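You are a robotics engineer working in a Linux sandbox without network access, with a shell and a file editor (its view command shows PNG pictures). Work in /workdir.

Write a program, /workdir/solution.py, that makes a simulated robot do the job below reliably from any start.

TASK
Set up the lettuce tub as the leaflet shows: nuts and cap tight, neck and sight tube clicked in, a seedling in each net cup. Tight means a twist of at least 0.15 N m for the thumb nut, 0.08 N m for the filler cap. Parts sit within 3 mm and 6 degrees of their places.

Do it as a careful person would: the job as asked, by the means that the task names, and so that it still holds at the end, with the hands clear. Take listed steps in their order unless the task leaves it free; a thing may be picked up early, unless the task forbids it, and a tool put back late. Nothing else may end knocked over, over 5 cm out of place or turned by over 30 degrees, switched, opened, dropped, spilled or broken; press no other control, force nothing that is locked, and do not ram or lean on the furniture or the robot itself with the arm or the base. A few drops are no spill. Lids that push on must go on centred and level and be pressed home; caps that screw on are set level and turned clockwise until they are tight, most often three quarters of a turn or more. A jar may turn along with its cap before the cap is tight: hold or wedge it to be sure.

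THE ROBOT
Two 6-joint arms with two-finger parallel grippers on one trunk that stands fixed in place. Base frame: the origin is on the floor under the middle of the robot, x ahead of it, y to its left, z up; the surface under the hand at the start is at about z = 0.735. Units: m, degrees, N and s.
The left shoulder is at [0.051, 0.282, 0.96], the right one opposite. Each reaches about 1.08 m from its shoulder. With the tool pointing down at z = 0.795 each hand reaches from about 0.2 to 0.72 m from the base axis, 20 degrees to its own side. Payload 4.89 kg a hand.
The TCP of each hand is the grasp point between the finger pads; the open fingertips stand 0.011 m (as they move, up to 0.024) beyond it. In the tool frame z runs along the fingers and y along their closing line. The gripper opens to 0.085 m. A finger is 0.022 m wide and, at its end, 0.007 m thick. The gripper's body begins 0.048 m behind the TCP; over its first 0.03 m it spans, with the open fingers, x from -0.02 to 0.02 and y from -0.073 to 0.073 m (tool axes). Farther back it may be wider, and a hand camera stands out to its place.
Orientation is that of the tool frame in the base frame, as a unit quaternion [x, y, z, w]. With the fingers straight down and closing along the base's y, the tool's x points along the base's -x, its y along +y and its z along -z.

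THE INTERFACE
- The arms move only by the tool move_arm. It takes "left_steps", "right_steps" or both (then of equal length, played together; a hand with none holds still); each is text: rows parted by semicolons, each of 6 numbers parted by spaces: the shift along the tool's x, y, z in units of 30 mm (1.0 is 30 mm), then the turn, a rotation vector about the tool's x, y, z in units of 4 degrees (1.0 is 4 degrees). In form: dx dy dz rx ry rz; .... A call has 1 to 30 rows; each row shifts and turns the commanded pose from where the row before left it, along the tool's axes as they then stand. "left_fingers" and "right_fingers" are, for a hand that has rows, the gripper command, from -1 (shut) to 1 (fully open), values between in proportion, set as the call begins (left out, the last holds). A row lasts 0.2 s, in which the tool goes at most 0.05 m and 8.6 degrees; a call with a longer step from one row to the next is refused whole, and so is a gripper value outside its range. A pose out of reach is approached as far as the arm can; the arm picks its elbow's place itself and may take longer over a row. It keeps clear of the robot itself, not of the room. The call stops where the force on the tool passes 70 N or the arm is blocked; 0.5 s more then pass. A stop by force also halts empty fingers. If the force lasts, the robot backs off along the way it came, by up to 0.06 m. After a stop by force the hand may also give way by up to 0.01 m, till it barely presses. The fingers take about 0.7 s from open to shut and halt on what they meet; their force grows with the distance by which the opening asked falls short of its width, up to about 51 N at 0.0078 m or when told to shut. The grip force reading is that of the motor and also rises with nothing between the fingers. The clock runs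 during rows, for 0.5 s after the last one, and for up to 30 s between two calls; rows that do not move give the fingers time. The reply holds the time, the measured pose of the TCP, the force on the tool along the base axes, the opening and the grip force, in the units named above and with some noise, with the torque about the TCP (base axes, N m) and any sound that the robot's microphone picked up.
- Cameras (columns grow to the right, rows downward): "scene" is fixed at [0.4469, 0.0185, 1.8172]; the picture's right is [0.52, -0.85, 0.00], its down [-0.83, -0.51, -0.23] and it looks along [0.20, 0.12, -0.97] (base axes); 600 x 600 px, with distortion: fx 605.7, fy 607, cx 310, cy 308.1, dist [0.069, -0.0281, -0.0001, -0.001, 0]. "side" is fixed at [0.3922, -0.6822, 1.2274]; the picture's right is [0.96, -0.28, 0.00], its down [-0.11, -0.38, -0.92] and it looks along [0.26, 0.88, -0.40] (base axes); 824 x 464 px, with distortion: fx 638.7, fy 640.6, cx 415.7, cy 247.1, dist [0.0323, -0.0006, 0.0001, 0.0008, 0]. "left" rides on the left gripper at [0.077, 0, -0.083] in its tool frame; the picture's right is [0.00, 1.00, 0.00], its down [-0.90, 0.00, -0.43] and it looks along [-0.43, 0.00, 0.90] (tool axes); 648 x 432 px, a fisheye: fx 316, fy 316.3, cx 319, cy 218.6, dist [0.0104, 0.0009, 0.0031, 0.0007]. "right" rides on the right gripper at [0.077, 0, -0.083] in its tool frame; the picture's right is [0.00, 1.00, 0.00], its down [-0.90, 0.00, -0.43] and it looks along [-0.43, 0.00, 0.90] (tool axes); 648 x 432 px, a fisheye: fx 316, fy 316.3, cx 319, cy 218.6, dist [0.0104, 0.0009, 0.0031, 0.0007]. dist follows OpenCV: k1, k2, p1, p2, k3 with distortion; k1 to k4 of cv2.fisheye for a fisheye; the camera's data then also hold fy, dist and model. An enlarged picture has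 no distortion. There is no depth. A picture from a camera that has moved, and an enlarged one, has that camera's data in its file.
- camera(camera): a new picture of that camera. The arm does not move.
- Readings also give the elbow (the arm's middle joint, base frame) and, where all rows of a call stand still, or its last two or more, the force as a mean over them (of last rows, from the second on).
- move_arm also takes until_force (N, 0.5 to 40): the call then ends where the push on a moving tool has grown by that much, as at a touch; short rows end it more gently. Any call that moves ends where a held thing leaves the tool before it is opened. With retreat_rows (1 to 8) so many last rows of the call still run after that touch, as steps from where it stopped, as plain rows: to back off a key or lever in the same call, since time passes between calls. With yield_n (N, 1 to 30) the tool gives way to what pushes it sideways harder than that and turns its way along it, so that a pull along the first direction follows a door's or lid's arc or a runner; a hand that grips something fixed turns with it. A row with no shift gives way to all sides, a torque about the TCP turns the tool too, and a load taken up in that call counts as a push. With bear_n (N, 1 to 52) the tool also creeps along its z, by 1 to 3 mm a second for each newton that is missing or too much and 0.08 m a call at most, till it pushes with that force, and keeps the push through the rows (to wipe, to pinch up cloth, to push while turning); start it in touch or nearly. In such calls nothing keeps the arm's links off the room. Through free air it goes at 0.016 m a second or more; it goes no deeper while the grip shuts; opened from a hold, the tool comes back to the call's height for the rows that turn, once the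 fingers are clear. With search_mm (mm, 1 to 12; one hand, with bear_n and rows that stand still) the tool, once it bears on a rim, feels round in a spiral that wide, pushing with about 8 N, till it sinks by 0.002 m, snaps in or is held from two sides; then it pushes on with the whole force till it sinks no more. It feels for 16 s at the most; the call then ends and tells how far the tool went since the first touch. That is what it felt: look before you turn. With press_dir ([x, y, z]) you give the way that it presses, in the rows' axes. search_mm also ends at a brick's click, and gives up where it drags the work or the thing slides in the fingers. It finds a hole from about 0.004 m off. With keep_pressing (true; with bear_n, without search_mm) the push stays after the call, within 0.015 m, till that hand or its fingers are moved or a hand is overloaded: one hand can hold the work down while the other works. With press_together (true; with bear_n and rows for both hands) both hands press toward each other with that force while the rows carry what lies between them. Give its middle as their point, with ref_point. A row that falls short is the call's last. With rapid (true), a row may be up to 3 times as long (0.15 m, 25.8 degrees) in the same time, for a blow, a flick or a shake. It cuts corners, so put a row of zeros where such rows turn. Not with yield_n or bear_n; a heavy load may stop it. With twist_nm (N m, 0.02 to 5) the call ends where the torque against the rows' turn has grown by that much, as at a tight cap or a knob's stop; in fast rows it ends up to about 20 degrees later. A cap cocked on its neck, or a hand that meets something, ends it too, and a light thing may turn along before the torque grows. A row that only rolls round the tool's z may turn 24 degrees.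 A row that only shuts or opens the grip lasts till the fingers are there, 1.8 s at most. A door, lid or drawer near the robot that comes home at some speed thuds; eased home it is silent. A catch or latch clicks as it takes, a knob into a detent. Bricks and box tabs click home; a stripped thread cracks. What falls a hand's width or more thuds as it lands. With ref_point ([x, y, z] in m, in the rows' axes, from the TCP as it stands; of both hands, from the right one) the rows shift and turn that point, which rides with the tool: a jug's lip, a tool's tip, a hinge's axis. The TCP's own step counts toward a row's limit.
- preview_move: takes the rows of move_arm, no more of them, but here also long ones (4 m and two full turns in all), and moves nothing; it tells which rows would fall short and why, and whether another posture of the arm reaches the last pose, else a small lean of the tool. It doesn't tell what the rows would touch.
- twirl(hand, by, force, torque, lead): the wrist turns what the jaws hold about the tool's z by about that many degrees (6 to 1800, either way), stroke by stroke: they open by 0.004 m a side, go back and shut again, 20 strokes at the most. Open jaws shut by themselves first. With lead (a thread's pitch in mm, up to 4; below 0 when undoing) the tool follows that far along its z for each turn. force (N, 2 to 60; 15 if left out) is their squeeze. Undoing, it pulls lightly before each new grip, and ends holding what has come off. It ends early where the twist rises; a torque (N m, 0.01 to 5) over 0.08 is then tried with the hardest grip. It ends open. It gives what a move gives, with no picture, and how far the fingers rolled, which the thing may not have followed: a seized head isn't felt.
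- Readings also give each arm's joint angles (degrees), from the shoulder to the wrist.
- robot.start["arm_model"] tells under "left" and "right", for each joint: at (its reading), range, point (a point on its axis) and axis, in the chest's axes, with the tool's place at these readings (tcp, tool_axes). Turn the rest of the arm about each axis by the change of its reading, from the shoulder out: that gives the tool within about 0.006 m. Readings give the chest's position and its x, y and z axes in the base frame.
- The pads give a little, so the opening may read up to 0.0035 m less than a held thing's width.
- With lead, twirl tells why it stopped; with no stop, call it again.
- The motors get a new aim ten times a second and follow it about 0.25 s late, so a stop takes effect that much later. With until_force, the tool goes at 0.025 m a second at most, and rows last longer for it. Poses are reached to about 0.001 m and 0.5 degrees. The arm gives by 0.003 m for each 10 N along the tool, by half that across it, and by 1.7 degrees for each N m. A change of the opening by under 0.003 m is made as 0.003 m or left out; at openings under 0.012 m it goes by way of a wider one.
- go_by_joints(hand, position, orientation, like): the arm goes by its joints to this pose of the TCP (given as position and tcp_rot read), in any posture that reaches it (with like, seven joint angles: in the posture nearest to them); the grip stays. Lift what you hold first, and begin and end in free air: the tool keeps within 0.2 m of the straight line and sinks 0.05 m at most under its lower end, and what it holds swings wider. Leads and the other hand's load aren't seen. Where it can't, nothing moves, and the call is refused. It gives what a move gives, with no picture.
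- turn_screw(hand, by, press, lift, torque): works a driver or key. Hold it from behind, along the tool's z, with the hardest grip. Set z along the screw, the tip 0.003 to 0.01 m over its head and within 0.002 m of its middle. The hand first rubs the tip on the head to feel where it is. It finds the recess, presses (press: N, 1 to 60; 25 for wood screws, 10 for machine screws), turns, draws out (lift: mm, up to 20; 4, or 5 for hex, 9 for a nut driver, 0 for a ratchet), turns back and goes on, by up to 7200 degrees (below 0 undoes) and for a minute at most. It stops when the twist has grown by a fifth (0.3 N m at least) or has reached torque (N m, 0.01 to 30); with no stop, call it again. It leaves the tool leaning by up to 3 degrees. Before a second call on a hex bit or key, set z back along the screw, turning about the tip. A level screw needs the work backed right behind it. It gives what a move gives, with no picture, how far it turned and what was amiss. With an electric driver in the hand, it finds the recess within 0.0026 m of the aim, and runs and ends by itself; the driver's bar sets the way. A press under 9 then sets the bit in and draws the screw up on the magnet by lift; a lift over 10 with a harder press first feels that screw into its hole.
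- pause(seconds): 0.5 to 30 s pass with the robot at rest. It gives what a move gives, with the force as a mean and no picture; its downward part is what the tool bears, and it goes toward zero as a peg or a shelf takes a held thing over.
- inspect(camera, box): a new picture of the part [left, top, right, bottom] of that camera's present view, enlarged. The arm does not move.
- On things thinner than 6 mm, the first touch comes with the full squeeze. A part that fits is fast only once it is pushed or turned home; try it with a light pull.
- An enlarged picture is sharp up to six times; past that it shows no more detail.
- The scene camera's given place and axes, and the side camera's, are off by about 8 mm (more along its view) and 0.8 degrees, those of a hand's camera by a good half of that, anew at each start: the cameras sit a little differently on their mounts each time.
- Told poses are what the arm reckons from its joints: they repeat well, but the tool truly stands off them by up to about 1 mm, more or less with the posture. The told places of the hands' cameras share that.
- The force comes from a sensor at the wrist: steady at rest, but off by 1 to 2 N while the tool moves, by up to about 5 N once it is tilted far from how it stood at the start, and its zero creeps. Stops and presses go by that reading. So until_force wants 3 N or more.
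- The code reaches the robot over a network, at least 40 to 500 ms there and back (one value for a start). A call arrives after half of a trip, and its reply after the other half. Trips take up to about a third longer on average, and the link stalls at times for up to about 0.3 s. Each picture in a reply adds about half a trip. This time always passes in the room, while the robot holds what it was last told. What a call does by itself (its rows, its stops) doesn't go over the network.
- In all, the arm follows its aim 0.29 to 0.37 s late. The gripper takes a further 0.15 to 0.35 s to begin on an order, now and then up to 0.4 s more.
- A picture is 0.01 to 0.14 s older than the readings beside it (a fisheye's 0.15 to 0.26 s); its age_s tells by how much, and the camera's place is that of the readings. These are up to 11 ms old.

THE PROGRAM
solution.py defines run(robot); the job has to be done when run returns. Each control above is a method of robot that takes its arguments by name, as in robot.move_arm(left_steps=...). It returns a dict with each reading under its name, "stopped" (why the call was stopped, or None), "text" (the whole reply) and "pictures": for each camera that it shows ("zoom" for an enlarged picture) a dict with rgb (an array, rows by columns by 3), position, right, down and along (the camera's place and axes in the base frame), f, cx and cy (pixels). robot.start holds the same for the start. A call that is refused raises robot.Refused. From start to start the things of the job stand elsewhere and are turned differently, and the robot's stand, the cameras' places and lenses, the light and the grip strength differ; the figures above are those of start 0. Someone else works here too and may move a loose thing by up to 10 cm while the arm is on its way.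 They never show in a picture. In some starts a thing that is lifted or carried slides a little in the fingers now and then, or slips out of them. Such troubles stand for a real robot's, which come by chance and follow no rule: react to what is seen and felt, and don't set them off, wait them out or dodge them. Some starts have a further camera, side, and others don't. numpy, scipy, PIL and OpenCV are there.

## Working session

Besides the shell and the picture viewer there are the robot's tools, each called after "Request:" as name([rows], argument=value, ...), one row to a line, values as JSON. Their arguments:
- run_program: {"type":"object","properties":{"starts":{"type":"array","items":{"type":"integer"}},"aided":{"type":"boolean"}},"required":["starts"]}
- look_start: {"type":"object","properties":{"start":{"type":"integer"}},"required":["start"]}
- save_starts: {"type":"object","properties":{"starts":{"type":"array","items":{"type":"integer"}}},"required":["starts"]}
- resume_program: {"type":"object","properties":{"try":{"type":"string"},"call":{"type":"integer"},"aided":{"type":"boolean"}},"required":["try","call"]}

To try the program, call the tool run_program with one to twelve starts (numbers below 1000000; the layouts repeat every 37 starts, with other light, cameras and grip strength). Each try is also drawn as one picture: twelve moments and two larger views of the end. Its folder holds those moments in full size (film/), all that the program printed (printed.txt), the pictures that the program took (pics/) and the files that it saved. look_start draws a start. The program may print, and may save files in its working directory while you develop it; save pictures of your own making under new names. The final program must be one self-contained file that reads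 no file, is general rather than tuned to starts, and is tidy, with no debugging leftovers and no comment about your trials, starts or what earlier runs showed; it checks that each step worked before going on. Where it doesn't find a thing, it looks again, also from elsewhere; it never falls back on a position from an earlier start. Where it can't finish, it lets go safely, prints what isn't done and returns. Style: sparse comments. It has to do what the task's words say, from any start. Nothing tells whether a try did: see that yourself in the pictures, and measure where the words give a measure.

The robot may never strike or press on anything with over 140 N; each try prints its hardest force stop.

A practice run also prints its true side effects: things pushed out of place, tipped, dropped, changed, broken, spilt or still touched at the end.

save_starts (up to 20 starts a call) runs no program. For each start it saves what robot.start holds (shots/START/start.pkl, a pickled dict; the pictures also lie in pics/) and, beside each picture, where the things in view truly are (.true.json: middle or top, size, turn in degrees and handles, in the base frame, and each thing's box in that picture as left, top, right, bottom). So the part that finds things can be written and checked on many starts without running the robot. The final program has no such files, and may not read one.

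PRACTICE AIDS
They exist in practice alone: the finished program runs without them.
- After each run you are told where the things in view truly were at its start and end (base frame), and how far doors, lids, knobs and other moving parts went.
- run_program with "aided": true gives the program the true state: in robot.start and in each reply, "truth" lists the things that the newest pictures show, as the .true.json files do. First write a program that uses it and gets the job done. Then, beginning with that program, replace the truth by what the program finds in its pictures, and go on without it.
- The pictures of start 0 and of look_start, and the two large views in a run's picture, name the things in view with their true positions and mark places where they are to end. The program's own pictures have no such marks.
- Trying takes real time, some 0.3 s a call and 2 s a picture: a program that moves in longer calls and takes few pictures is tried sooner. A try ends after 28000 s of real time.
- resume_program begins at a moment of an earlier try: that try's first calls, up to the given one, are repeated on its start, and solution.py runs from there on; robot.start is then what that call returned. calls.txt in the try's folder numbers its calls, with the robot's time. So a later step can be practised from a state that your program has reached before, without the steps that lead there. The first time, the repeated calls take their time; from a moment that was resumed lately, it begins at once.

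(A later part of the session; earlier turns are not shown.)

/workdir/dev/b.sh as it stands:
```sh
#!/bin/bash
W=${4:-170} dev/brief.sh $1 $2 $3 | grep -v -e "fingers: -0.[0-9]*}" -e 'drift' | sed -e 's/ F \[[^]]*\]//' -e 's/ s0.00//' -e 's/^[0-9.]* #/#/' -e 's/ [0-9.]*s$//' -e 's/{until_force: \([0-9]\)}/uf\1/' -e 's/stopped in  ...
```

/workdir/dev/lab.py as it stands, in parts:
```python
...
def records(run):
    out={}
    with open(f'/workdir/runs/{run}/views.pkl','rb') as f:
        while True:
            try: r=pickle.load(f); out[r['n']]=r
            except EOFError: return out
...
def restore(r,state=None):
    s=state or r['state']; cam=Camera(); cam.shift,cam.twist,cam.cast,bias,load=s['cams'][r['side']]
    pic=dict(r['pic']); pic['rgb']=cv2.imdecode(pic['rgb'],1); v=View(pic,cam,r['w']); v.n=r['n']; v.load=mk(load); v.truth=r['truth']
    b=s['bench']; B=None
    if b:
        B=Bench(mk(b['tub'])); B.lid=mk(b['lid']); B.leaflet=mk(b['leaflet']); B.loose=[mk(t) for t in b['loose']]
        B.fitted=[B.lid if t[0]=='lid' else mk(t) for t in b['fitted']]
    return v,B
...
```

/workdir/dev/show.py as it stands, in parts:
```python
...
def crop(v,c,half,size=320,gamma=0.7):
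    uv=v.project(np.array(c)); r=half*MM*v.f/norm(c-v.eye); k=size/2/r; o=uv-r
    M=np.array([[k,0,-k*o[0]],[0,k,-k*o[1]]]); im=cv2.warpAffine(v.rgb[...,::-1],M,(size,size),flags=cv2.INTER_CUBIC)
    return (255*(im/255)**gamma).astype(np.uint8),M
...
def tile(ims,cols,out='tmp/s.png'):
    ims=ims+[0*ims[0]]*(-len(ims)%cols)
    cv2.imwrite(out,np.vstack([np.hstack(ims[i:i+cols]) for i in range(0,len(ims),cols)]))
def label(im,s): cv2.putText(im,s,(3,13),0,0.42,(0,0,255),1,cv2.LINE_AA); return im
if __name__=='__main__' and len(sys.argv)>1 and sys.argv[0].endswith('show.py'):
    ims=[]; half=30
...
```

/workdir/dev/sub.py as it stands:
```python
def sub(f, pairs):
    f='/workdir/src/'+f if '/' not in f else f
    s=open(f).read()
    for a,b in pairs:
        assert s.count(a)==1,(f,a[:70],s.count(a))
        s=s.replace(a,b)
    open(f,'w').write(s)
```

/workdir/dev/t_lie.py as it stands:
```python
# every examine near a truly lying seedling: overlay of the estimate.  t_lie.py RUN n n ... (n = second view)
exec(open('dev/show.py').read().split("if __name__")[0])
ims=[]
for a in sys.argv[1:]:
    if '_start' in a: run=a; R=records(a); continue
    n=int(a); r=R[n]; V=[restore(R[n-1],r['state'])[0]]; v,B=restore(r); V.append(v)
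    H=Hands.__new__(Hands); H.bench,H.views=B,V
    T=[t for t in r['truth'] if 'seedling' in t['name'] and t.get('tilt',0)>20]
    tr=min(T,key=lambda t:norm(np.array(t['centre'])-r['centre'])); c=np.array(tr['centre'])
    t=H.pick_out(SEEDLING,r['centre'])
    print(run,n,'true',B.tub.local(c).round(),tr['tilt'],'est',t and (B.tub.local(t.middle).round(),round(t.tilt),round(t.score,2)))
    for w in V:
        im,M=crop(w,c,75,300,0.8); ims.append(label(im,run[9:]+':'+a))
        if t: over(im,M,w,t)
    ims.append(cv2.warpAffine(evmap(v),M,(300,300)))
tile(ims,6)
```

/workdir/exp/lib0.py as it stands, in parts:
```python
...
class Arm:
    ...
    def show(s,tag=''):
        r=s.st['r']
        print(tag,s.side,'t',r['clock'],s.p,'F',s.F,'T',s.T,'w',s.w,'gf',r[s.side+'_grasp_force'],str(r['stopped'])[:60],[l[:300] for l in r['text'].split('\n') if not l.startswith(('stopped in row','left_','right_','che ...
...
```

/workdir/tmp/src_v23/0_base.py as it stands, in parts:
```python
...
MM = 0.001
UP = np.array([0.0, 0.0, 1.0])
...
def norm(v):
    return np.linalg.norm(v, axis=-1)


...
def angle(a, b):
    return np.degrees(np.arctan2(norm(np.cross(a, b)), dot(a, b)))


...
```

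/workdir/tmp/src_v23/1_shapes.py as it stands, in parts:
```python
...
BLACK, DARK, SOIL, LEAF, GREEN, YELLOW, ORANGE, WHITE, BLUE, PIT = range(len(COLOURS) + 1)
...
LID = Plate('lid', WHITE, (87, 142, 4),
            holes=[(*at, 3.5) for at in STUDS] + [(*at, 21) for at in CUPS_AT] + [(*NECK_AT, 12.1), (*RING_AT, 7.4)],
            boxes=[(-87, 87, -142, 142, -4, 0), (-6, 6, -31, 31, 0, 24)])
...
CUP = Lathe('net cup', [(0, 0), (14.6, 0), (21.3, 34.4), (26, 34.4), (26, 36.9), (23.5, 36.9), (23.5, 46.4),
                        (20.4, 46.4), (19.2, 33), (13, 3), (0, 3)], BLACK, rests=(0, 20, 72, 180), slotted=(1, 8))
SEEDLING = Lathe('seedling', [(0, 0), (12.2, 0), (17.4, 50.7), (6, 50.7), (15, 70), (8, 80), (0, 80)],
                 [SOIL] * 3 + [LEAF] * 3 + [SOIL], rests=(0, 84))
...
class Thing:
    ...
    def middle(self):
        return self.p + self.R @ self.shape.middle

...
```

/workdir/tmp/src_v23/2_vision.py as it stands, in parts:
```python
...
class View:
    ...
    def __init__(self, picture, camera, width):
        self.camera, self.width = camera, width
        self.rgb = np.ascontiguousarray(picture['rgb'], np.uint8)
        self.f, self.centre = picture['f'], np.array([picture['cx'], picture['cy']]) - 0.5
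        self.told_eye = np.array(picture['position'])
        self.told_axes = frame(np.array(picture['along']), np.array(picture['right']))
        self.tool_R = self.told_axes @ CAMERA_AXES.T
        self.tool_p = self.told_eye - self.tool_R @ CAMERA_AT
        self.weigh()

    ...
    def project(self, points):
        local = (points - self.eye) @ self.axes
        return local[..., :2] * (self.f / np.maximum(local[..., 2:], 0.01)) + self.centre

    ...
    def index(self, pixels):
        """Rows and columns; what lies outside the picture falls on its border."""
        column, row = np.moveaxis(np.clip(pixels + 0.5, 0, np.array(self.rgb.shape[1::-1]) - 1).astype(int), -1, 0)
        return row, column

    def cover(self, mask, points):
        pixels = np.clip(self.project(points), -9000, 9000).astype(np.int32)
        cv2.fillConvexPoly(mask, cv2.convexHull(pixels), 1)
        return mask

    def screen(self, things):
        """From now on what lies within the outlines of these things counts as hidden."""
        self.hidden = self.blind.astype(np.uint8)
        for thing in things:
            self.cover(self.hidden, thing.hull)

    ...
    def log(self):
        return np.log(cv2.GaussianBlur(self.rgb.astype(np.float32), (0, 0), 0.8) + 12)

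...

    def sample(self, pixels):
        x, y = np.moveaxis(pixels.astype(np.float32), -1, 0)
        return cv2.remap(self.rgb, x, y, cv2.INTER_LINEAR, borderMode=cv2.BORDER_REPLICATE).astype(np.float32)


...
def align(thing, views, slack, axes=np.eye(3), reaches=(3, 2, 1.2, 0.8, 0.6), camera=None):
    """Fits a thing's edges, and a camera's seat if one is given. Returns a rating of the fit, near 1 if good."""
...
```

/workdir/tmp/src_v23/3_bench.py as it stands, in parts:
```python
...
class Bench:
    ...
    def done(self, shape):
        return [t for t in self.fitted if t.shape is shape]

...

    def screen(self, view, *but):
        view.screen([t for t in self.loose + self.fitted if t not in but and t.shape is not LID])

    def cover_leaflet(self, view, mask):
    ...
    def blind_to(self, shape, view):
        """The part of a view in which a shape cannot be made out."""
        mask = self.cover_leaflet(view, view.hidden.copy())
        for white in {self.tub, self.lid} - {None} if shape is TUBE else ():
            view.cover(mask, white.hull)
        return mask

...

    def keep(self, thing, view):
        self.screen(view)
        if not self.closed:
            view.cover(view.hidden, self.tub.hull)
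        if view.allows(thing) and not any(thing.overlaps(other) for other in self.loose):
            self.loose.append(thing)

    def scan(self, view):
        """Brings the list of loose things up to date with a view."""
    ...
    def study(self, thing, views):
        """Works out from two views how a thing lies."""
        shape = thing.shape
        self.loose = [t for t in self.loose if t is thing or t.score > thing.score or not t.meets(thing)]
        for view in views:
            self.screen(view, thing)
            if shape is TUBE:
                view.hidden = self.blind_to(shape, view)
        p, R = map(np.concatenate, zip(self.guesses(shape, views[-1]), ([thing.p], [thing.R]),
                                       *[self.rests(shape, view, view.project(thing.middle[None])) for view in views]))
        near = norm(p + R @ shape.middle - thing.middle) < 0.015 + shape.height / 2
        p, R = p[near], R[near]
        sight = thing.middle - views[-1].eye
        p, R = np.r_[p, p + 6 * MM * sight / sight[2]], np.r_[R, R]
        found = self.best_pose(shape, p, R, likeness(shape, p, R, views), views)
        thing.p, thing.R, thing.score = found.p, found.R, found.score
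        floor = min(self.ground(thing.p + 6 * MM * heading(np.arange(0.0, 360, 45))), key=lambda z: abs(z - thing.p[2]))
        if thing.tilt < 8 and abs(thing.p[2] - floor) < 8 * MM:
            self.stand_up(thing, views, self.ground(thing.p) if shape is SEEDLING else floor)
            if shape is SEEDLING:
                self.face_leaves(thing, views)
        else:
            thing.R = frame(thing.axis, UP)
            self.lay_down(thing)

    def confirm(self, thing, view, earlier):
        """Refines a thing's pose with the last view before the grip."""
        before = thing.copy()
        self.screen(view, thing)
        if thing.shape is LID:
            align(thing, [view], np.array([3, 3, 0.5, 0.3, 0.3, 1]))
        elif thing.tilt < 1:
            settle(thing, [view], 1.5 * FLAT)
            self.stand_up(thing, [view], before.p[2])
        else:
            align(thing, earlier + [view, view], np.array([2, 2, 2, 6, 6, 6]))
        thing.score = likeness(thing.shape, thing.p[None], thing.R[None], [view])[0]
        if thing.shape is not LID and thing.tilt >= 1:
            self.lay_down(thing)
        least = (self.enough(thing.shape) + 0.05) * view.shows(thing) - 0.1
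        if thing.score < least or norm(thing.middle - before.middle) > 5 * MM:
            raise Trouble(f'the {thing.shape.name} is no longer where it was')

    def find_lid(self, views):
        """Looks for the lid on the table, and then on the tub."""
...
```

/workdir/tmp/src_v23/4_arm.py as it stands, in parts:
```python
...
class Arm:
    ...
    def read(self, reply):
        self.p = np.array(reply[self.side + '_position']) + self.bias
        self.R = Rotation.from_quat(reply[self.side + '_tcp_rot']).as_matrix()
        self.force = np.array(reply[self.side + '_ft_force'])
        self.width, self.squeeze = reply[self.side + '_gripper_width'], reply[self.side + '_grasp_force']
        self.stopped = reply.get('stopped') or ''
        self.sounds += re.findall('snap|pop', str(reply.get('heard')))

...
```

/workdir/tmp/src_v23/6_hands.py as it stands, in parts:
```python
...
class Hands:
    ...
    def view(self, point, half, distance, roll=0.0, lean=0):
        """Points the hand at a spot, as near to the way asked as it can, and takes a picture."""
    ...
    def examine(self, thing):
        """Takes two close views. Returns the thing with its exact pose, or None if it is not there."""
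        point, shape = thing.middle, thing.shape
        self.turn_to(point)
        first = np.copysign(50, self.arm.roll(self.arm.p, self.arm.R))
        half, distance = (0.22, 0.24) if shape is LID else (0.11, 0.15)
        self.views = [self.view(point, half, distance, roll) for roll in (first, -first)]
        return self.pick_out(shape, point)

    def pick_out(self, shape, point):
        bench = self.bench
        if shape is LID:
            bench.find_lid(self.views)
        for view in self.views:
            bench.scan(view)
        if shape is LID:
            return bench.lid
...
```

```bash
cd /workdir && python3 - <<'E'
exec(open('dev/sub.py').read())
sub('2_vision.py',[("""    def sample(self, pixels):""","""    def tell_from_shade(self, seedling):
        \"\"\"Narrows what counts as soil to the hue of this plug, which is less yellow than wood in shade.\"\"\"
        hue, soil = cv2.GaussianBlur(self.log() @ [0.68, -1.41, 0.73], (0, 0), 2), self.evidence[SOIL]
        own = hue[self.cover(np.zeros_like(soil), seedling.hull) * soil > 128]
        if len(own):
            soil[:] = soil * np.clip((hue - np.percentile(own, 70) + 0.035) / 0.02, 0, 1)

    def sample(self, pixels):""")])
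sub('3_bench.py',[("""    def screen(self, view, *but):
        view.screen([t for t in self.loose + self.fitted if t not in but and t.shape is not LID])
""","""    def screen(self, view, thing=None):
        \"\"\"Counts as hidden what the other known things may cover.\"\"\"
        things = [t for t in self.loose + self.fitted if t is not thing]
        if thing and thing.middle[2] < self.tub.p[2]:
            view.screen(things)
        else:
            view.screen([t for t in things if t.shape is not LID and not (thing and t in self.done(CUP))])
"""),
("""                view.hidden = self.blind_to(shape, view)
""","""                view.hidden = self.blind_to(shape, view)
            if shape is SEEDLING and thing.tilt > 30:
                view.tell_from_shade(thing)
"""),
("""        else:
            align(thing, earlier + [view, view],""","""        else:
            if thing.shape is SEEDLING:
                view.tell_from_shade(thing)
            align(thing, earlier + [view, view],""")])
E
python3 dev/t_lie2.py
```

```text
38:161 (224,81,-66) d2,6 t80/84 s0.73 | 38:167 (-248,121,-66) d2,3 t85/84 s0.61 | 38:175 (224,81,-66) d1,4 t85/84 s0.76 | 38:202 (224,81,-66) d1,4 t85/84 s0.76 | 40:414 (-16,51,24) d1,-0 t82/81 s0.83 | 40:423 (139,-112,-54) d1,0 t84/84 s0.80 | 40:425 (135,-146,-52) d2,5 t73/80 s0.63 | 40:427 (139,-112,-54) d1,-0 t85/84 s0.69 | 40:433 (113,-1,-28) None | 40:436 (135,-146,-52) d2,0 t81/80 s0.77 | 40:438 (139,-112,-54) d12,3 t99/84 s0.71 | 40:440 (135,-146,-52) d2,0 t81/80 s0.64 | 40:446 (113,-1,-28) None | 40:449 (205,-22,-49) None | 40:467 (205,-22,-49) d7,-10 t102/116 s0.68 | 40:474 (205,-22,-49) d1,2 t110/116 s0.78 | 40:497 (113,-1,-28) None | 40:536 (-205,-62,-64) d1,1 t86/84 s0.80 | 40:551 (132,-50,-56) d2,4 t95/84 s0.66 | 40:578 (132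,-50,-56) d2,2 t85/84 s0.77 | 40:613 (115,-9,-49) None | 40:616 (115,-9,-49) d5,-4 t90/98 s0.58 | 40:618 (115,-9,-49) None | 40:625 (140,-146,-52) d2,1 t80/80 s0.77 | 40:640 (140,-146,-52) d2,1 t80/80 s0.75 | 40:661 (140,-146,-52) d1,1 t80/80 s0.74 | 42:163 (121,-69,-54) d7,0 t84/84 s0.70 | 42:169 (120,-68,-54) None | 42:172 (134,-11,-47) d0,-1 t97/103 s0.76 | 42:178 (116,-68,-54) None | 42:184 (134,-11,-47) d1,-2 t103/103 s0.60 | 42:196 (134,-11,-47) d1,-2 t104/103 s0.83 | 42:205 (114,-67,-54) d1,3 t80/84 s0.70 | 42:230 (114,-67,-54) d1,-0 t85/84 s0.62 | 42:249 (114,-67,-54) None | 42:262 (-204,-58,-64) d1,1 t85/84 s0.72 | 49:171 (219,23,-59) d2,-3 t87/82 s0.86 | 49:177 (-34,56,30) d1,1 t70/71 s0.69 | 49:183 (219,23,-59) d1,-1 t87/82 s0.85 | 49:189 (-34,56,30) d1,1 t71/71 s0.69 | 49:213 (-34,56,30) d1,1 t70/71 s0.69 | 49:240 (219,23,-59) d2,-3 t87/82 s0.88 | 51:154 (132,-46,-58) d1,4 t85/84 s0.78 | 51:160 (196,171,-46) d2,1 t89/91 s0.63 | 51:171 (196,171,-46) d2,-3 t95/92 s0.73 | 51:174 (132,-46,-58) d0,5 t89/84 s0.78 | 51:180 (196,171,-46) d4,-1 t93/92 s0.60 | 51:246 (196,167,-46) d2,-4 t95/91 s0.72 | 51:251 (196,166,-46) d3,-4 t95/93 s0.73 | 51:262 (197,157,-47) d2,-2 t102/92 s0.68 | 51:422 (197,157,-47) None | 51:497 (197,157,-47) d1,0 t88/91 s0.69 | 51:511 (198,148,-49) d1,0 t104/106 s0.73 | 53:174 (-180,-24,-64) d1,1 t85/84 s0.70 | 53:181 (-180,-24,-64) d1,1 t85/84 s0.63 | 53:206 (-180,-24,-64) d1,1 t85/84 s0.61 | 
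 56 median 3.0 <4: 35  <7: 43
```

```bash
cd /workdir && python3 - <<'E'
exec(open('dev/sub.py').read())
sub('2_vision.py',[("""            soil[:] = soil * np.clip((hue - np.percentile(own, 70) + 0.035) / 0.02, 0, 1)""","""            soil[:] = np.clip(255 * (hue - np.percentile(own, 70) + 0.038) / 0.02, 0, soil)"""),
("""    def tell_from_shade(self, seedling):
        \"\"\"Narrows what counts as soil to the hue of this plug, which is less yellow than wood in shade.\"\"\"
""","""    def tell_from_shade(self, thing):
        \"\"\"Narrows what counts as soil to the hue of a lying plug, which is less yellow than wood in shade.\"\"\"
        if thing.shape is not SEEDLING or thing.tilt < 30:
            return
"""),("seedling.hull) * soil","thing.hull) * soil")])
sub('3_bench.py',[("""            if shape is SEEDLING and thing.tilt > 30:
                view.tell_from_shade(thing)
""","""            view.tell_from_shade(thing)
"""),("""            if thing.shape is SEEDLING:
                view.tell_from_shade(thing)
            align""","""            view.tell_from_shade(thing)
            align"""),
("""    def keep(self, thing, view):
        self.screen(view)
""","""    def keep(self, thing, view):
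        self.screen(view, thing)
""")])
sub('6_hands.py',[("""        return self.pick_out(shape, point)

    def pick_out(self, shape, point):
        bench = self.bench
        if shape is LID:
            bench.find_lid(self.views)
        for view in self.views:
            bench.scan(view)
""","""        return self.pick_out(thing)

    def pick_out(self, thing):
        bench, point, shape = self.bench, thing.middle, thing.shape
        if shape is LID:
            bench.find_lid(self.views)
        for view in self.views:
            view.tell_from_shade(thing)
            bench.scan(view)
""")])
for f in ('t_lie2','t_lie','t_why','t_pick'):
    s=open(f'dev/{f}.py').read()
    for x in ('SEEDLING','shape'): s=s.replace(f"H.pick_out({x},r['centre'])","H.pick_out(min(B.loose,key=lambda x:norm(x.middle-r['centre'])))")
    open(f'dev/{f}.py','w').write(s)
E
python3 dev/t_lie2.py | tr '|' '\n' | grep -e None -e 'd[5-9],' -e 'd[1-9][0-9],' -e median -e ',-*[6-9] t' -e ',-*[1-9][0-9] t' | tr '\n' '|'; python3 dev/t_lie.py 023_start40 433 613 023_start42 169 178
```

```text
38:161 (224,81,-66) d2,7 t80/84 s0.74 | 38:175 (224,81,-66) d1,7 t79/84 s0.79 | 40:433 (113,-1,-28) None | 40:446 (113,-1,-28) None | 40:497 (113,-1,-28) None | 40:613 (115,-9,-49) d45,-2 t90/98 s0.69 | 40:616 (115,-9,-49) d48,-4 t88/98 s0.71 | 40:618 (115,-9,-49) None | 40:640 (140,-146,-52) None | 42:169 (120,-68,-54) None | 42:178 (116,-68,-54) d6,-0 t85/84 s0.69 | 42:230 (114,-67,-54) None | 42:249 (114,-67,-54) None | 51:180 (196,171,-46) d5,-6 t92/92 s0.57 | 56 median 2.9 <4: 37  <7: 44|023_start40 433 true [113.  -1. -28.] 25 est None
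023_start40 613 true [115.  -9. -49.] 98 est (array([133., -48., -51.]), 82, np.float64(0.71))
023_start42 169 true [120. -68. -54.] 84 est (array([135., -11., -49.]), 104, np.float64(0.8))
023_start42 178 true [116. -68. -54.] 84 est (array([121., -68., -54.]), 86, np.float64(0.69))
```

View /workdir/tmp/s.png

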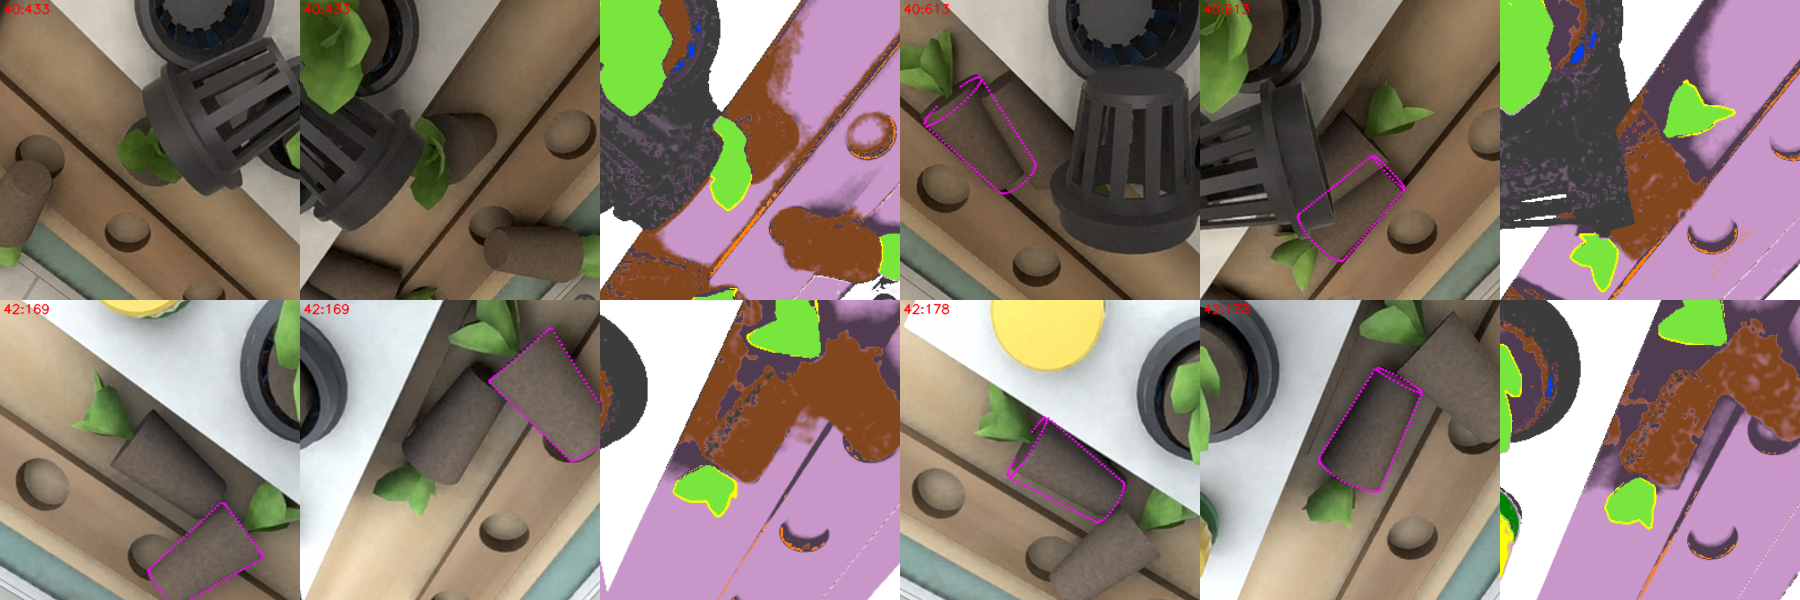

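```bash
cd /workdir && for r in 019_start5 019_start9 018_start4; do echo == $r; grep -B2 -A5 "HEARD.*pop" runs/$r/log.txt | grep -v -e adjusted -e ' view ' | sed -e 's/stopped in row [0-9]* ([a-z]* hand): //' -e 's/the [a-z]* tool went since the first touch//' -e "s/^ *//" | cut -c1-100,150-330 | head -24; done; grep -l -i "heard.*pop" runs/0*/*.txt | head -20; python3 - <<'E'
exec(open('dev/show.py').read().split("if __name__")[0])
R=records('023_start51'); ims=[]
for n in list(range(94,552,3)):
    r=R[n]; c=np.array(r['state']['bench']['lid'][1])+np.array([52,-100,15])*MM; pic=r['pic']
    s=c-np.array(pic['position']); 
    if norm(s)>0.26 or angle(s,-UP)<42 or angle(s,np.array(pic['along']))>25: continue
    v,B=restore(r); uv=v.project(c)
    if min(uv)<40 or max(uv)>610 or v.blind[v.index(uv)]: continue
    im,M=crop(v,c,35,256,0.8); ims.append(label(im,'%d'%n))
    if len(ims)==5: break
tile(ims,5)
E
```

```text
== 019_start5
#274 move r 12 {'until_force': 4} [ 51.2 -99.7  49.5] F [ 1. -1.  1.] w34.7 g30.8 the force on the t
#275 move r 8 {'bear_n': 8, 'search_mm': 4} [  54.1 -101.7   44.1] F [5. 1. 7.] w34.7 g31.3  : [0.00
#276 move r 1 {'fingers': -0.34} [  54.  -101.8   44.1] F [4. 1. 7.] w34.7 g31.0 
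#277 move r 8 {'bear_n': 50} [  54.4 -101.8   28.5] F [-0. -2. 47.] w34.3 g31.3 
#278 twir r 1 {'by': 1800, 'lead': 2, 'force': 20, 'torque': 0.13} [  54.3 -102.1   28.9] F [ 1. -0.he torque asked for fingers rolled: 0.0 strokes: 2 HEARD 'snap'
#279 twir r 1 {'by': -1800, 'lead': -2, 'force': 20} [  53.9 -100.7   30.8] F [ 2. -3.  1.] w35.7 g3fingers rolled: -161.0 strokes: 3 HEARD 'pop'
#280 move r 1 {'fingers': -0.34} [  53.9 -100.6   30.6] F [ 2. -3.  2.] w35.7 g39.8 
906.0 #280 Trying again: the filler cap did not run down its thread.
#281 move r 8  [  53.4 -100.1   69.6] F [ 1. -1. -0.] w35.7 g39.3 
#282 move r 29  [-204.   120.5  -20.9] F [ 0. -1.  1.] w35.7 g39.9 
== 019_start9
#341 move l 12 {'until_force': 4} [ 52.7 -99.5  43.8] F [ 0. -0.  1.] w34.4 g22.0 the force on the t
#342 twir l 1 {'by': 1800, 'lead': 2, 'force': 20, 'torque': 0.13} [ 53.2 -99.5  37.7] F [0. 0. 0.] ll held fingers rolled: 870.0 strokes: 6 HEARD 'pop'
#343 move l 1 {'fingers': -0.34} [ 53.2 -99.7  37.7] F [0. 0. 0.] w34.4 g23.5 
#344 move l 8 {'bear_n': 50} [ 54.4 -99.6  31.4] F [-10.   3.  48.] w33.6 g22.0  HEARD 'snap'
#345 twir l 1 {'by': 1800, 'lead': 2, 'force': 20, 'torque': 0.13} [ 52.  -99.   32.4] F [-0. -0. -0torque asked for fingers rolled: 0.0 strokes: 2
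#346 move l 1 {'fingers': 0.12} [ 52.  -99.   32.4] F [-0. -0. -0.] w47.6 g0.0 
#347 move l 4  [ 52.  -99.2  92.5] F [ 0.  0. -0.] w47.6 g0.1 
== 018_start4
runs/009_start0/printed.txt
runs/014_start0/log.txt
runs/014_start1/log.txt
runs/019_start5/log.txt
runs/019_start9/log.txt
runs/023_start51/log.txtTraceback (most recent call last):
  File "<stdin>", line 11, in <module>
  File "<string>", line 13, in tile
IndexError: list index out of range
```

```bash
cd /workdir && for f in runs/009_start0/printed.txt runs/014_start0/log.txt runs/014_start1/log.txt; do echo == $f; grep -i -B3 -A4 "heard.*pop" $f | grep -v -e adjusted -e ' view ' | sed -e 's/stopped in row [0-9]* ([a-z]* hand): //' -e 's/the [a-z]* tool went since the first touch//' -e "s/^ *//" | cut -c1-330 | head -14; done; grep -e '#27[4-7] ' runs/019_start5/log.txt | cut -c1-250;  grep -e '#342 ' runs/019_start9/log.txt | cut -c1-400; for r in runs/022*; do grep "'lead': 2" $r/log.txt | tail -1 | sed 's/stopped.*asked for//' | cut -c1-200; done
```

```text
== runs/009_start0/printed.txt
grip right t 90.8 [ 0.4304 -0.0881  0.7608] F [ 0.  -0.2  0.7] T [0.04 0.   0.  ] w 0.0348 gf 50.4 None []
lift right t 92.6 [ 0.4293 -0.0886  0.9597] F [-0.3 -0.4 -0.4] T [ 0.08 -0.04 -0.01] w 0.0348 gf 50.3 None []
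over right t 97.7 [0.7125 0.1298 0.8755] F [ 0.1 -0.4  0.7] T [ 0.07  0.   -0.01] w 0.0348 gf 50.4 None []
touch right t 99.8 [0.7126 0.1298 0.859 ] F [-0.3 -0.4  1.6] T [ 0.08 -0.06  0.02] w 0.0348 gf 50.5 the force on the tool changed ['heard: pop']
twirl right t 169.6 [0.7124 0.1301 0.8535] F [-0.1 -0.1  0.3] T [ 0.05 -0.02  0.01] w 0.0516 gf 0.1 None ['heard: snap', 'fingers rolled: 1080.0', 'strokes: 7']
twirl right t 197.0 [0.7118 0.1301 0.8527] F [ 0.  -0.3  0.3] T [ 0.08 -0.01  0.  ] w 0.0521 gf 0.1 the twist at the wrist rose to the torque asked for ['fingers rolled: 127.0', 'strokes: 3', 'stopped: the twist at the wrist rose to the torque asked for']
open right t 198.8 [0.7118 0.1301 0.8527] F [-0.1 -0.5  0.1] T [ 0.11 -0.02  0.  ] w 0.0489 gf 0.0 None []
real 283.32784843444824
== runs/014_start0/log.txt
#236 move r 6 {'until_force': 4} [ 53.1 -99.8  53.2] F [ 0. -0.  0.] w34.8 g29.7 
#237 move r 12 {'until_force': 4} [ 53.5 -99.2  43.7] F [ 1. -0.  1.] w34.8 g30.6 the force on the tool changed by as much as was asked; the commanded pose now 
#238 twir r 1 {'by': 1800, 'force': 20, 'torque': 0.13, 'lead': 2} [ 53.3 -99.6  43.3] F [ 0. -0.  1.] w34.8 g50.5 it has come off its thread and is still held heard: pop fingers rolled: 78.0 strokes: 2 stopped: it has come off its thread and is still held
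#239 move r 1 {'fingers': 0.12} [ 53.4 -99.6  43.3] F [ 0. -1.  0.] w47.5 g0.1  heard: snap
#240 move r 5  [  53.2 -100.   103.1] F [ 0. -1. -0.] w47.5 g0.1 
795.7 #240 Trying again: the filler cap did not get tight.
#241 move r 1 {'fingers': 0.31} [  53.2 -100.   103. ] F [ 1. -0.  0.] w55.6 g0.1 
== runs/014_start1/log.txt
#262 move r 3  [  52.  -100.4   52.6] F [ 0. -0. -1.] w34.4 g29.8 
#263 move r 12 {'until_force': 4} [  51.5 -100.2   49.2] F [0. 0. 0.] w34.4 g29.9 the force on the tool changed by as much as was asked; the commanded pose now l
#264 move r 8 {'bear_n': 8, 'search_mm': 3} [ 53.4 -97.1  44.3] F [ 0. -1.  0.] w34.4 g27.3 it sank and bears again, or is held from two sides; the commanded pose is now t : [0.0018, 0.0033, -0.0043] heard: pop
#265 twir r 1 {'by': 1800, 'force': 20, 'torque': 0.13, 'lead': 2} [ 51.3 -98.6  39.5] F [-1. -0.  0.] w50.7 g0.2  heard: snap fingers rolled: 1040.0 strokes: 7
#266 twir r 1 {'by': 1800, 'force': 20, 'torque': 0.13, 'lead': 2} [ 50.8 -98.3  38.6] F [-0. -1. -0.] w50.7 g0.0 the twist at the wrist rose to the torque asked for fingers rolled: 128.0 strokes: 3 stopped: the twist at the wrist rose to the torque asked for
#267 move r 1 {'fingers': 0.12} [ 50.7 -98.3  38.6] F [-0. -1. -0.] w47.7 g0.1 
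#268 move r 5  [ 50.7 -98.2  98.3] F [-1. -0. -1.] w47.7 g0.1 
        #274 move r 12 {'until_force': 4} [ 51.2 -99.7  49.5] F [ 1. -1.  1.] w34.7 g30.8 stopped in row 5 (right hand): the force on the tool changed by as much as 
        #275 move r 8 {'bear_n': 8, 'search_mm': 4} [  54.1 -101.7   44.1] F [5. 1. 7.] w34.7 g31.3  the right tool went since the first touch: [0.0026, -0.0023, -0.0054] HEARD 'pop'
        #276 move r 1 {'fingers': -0.34} [  54.  -101.8   44.1] F [4. 1. 7.] w34.7 g31.0 
        #277 move r 8 {'bear_n': 50} [  54.4 -101.8   28.5] F [-0. -2. 47.] w34.3 g31.3 
        #342 twir l 1 {'by': 1800, 'lead': 2, 'force': 20, 'torque': 0.13} [ 53.2 -99.5  37.7] F [0. 0. 0.] w34.4 g38.1 it has come off its thread and is still held fingers rolled: 870.0 strokes: 6 HEARD 'pop'
        #241 twir l 1 {'by': 1800, 'lead': 2, 'force': 20, 'torque': 0.13} [ 54.7 -99.9  38.1] F [-0.  0.  0.] w51.6 g0.1 the twist at the wrist rose to the torque asked for fingers rolled: 27.0 strok
        #261 twir r 1 {'by': 1800, 'lead': 2, 'force': 20, 'torque': 0.13} [ 51.8 -99.   39.5] F [-0.  0.  1.] w50.8 g0.0 the twist at the wrist rose to the torque asked for stops so far: 1, the harde
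        #334 twir r 1 {'by': 1800, 'lead': 2, 'force': 20, 'torque': 0.13} [  52.4 -101.2   40.6] F [ 0.  0. -1.] w51.5 g0.1 the twist at the wrist rose to the torque asked for fingers rolled: 19.0 st
        #244 twir r 1 {'by': 1800, 'lead': 2, 'force': 20, 'torque': 0.13} [  52.3 -100.5   39.4] F [-0. -0. -0.] w51.5 g0.0 the twist at the wrist rose to the torque asked for fingers rolled: 7.0 str
        #215 twir r 1 {'by': 1800, 'lead': 2, 'force': 20, 'torque': 0.13} [ 53.6 -95.2  40.1] F [0. 0. 0.] w51.1 g0.2 the twist at the wrist rose to the torque asked for fingers rolled: 18.0 strokes:
        #263 twir r 1 {'by': 1800, 'lead': 2, 'force': 20, 'torque': 0.13} [  53.6 -100.5   39.3] F [-0.  0. -0.] w51.3 g0.0 the twist at the wrist rose to the torque asked for fingers rolled: 18.0 st
        #221 twir r 1 {'by': 1800, 'lead': 2, 'force': 20, 'torque': 0.13} [  52.8 -100.3   39.8] F [-1.  0. -0.] w51.5 g0.0 the twist at the wrist rose to the torque asked for fingers rolled: 18.0 st
```

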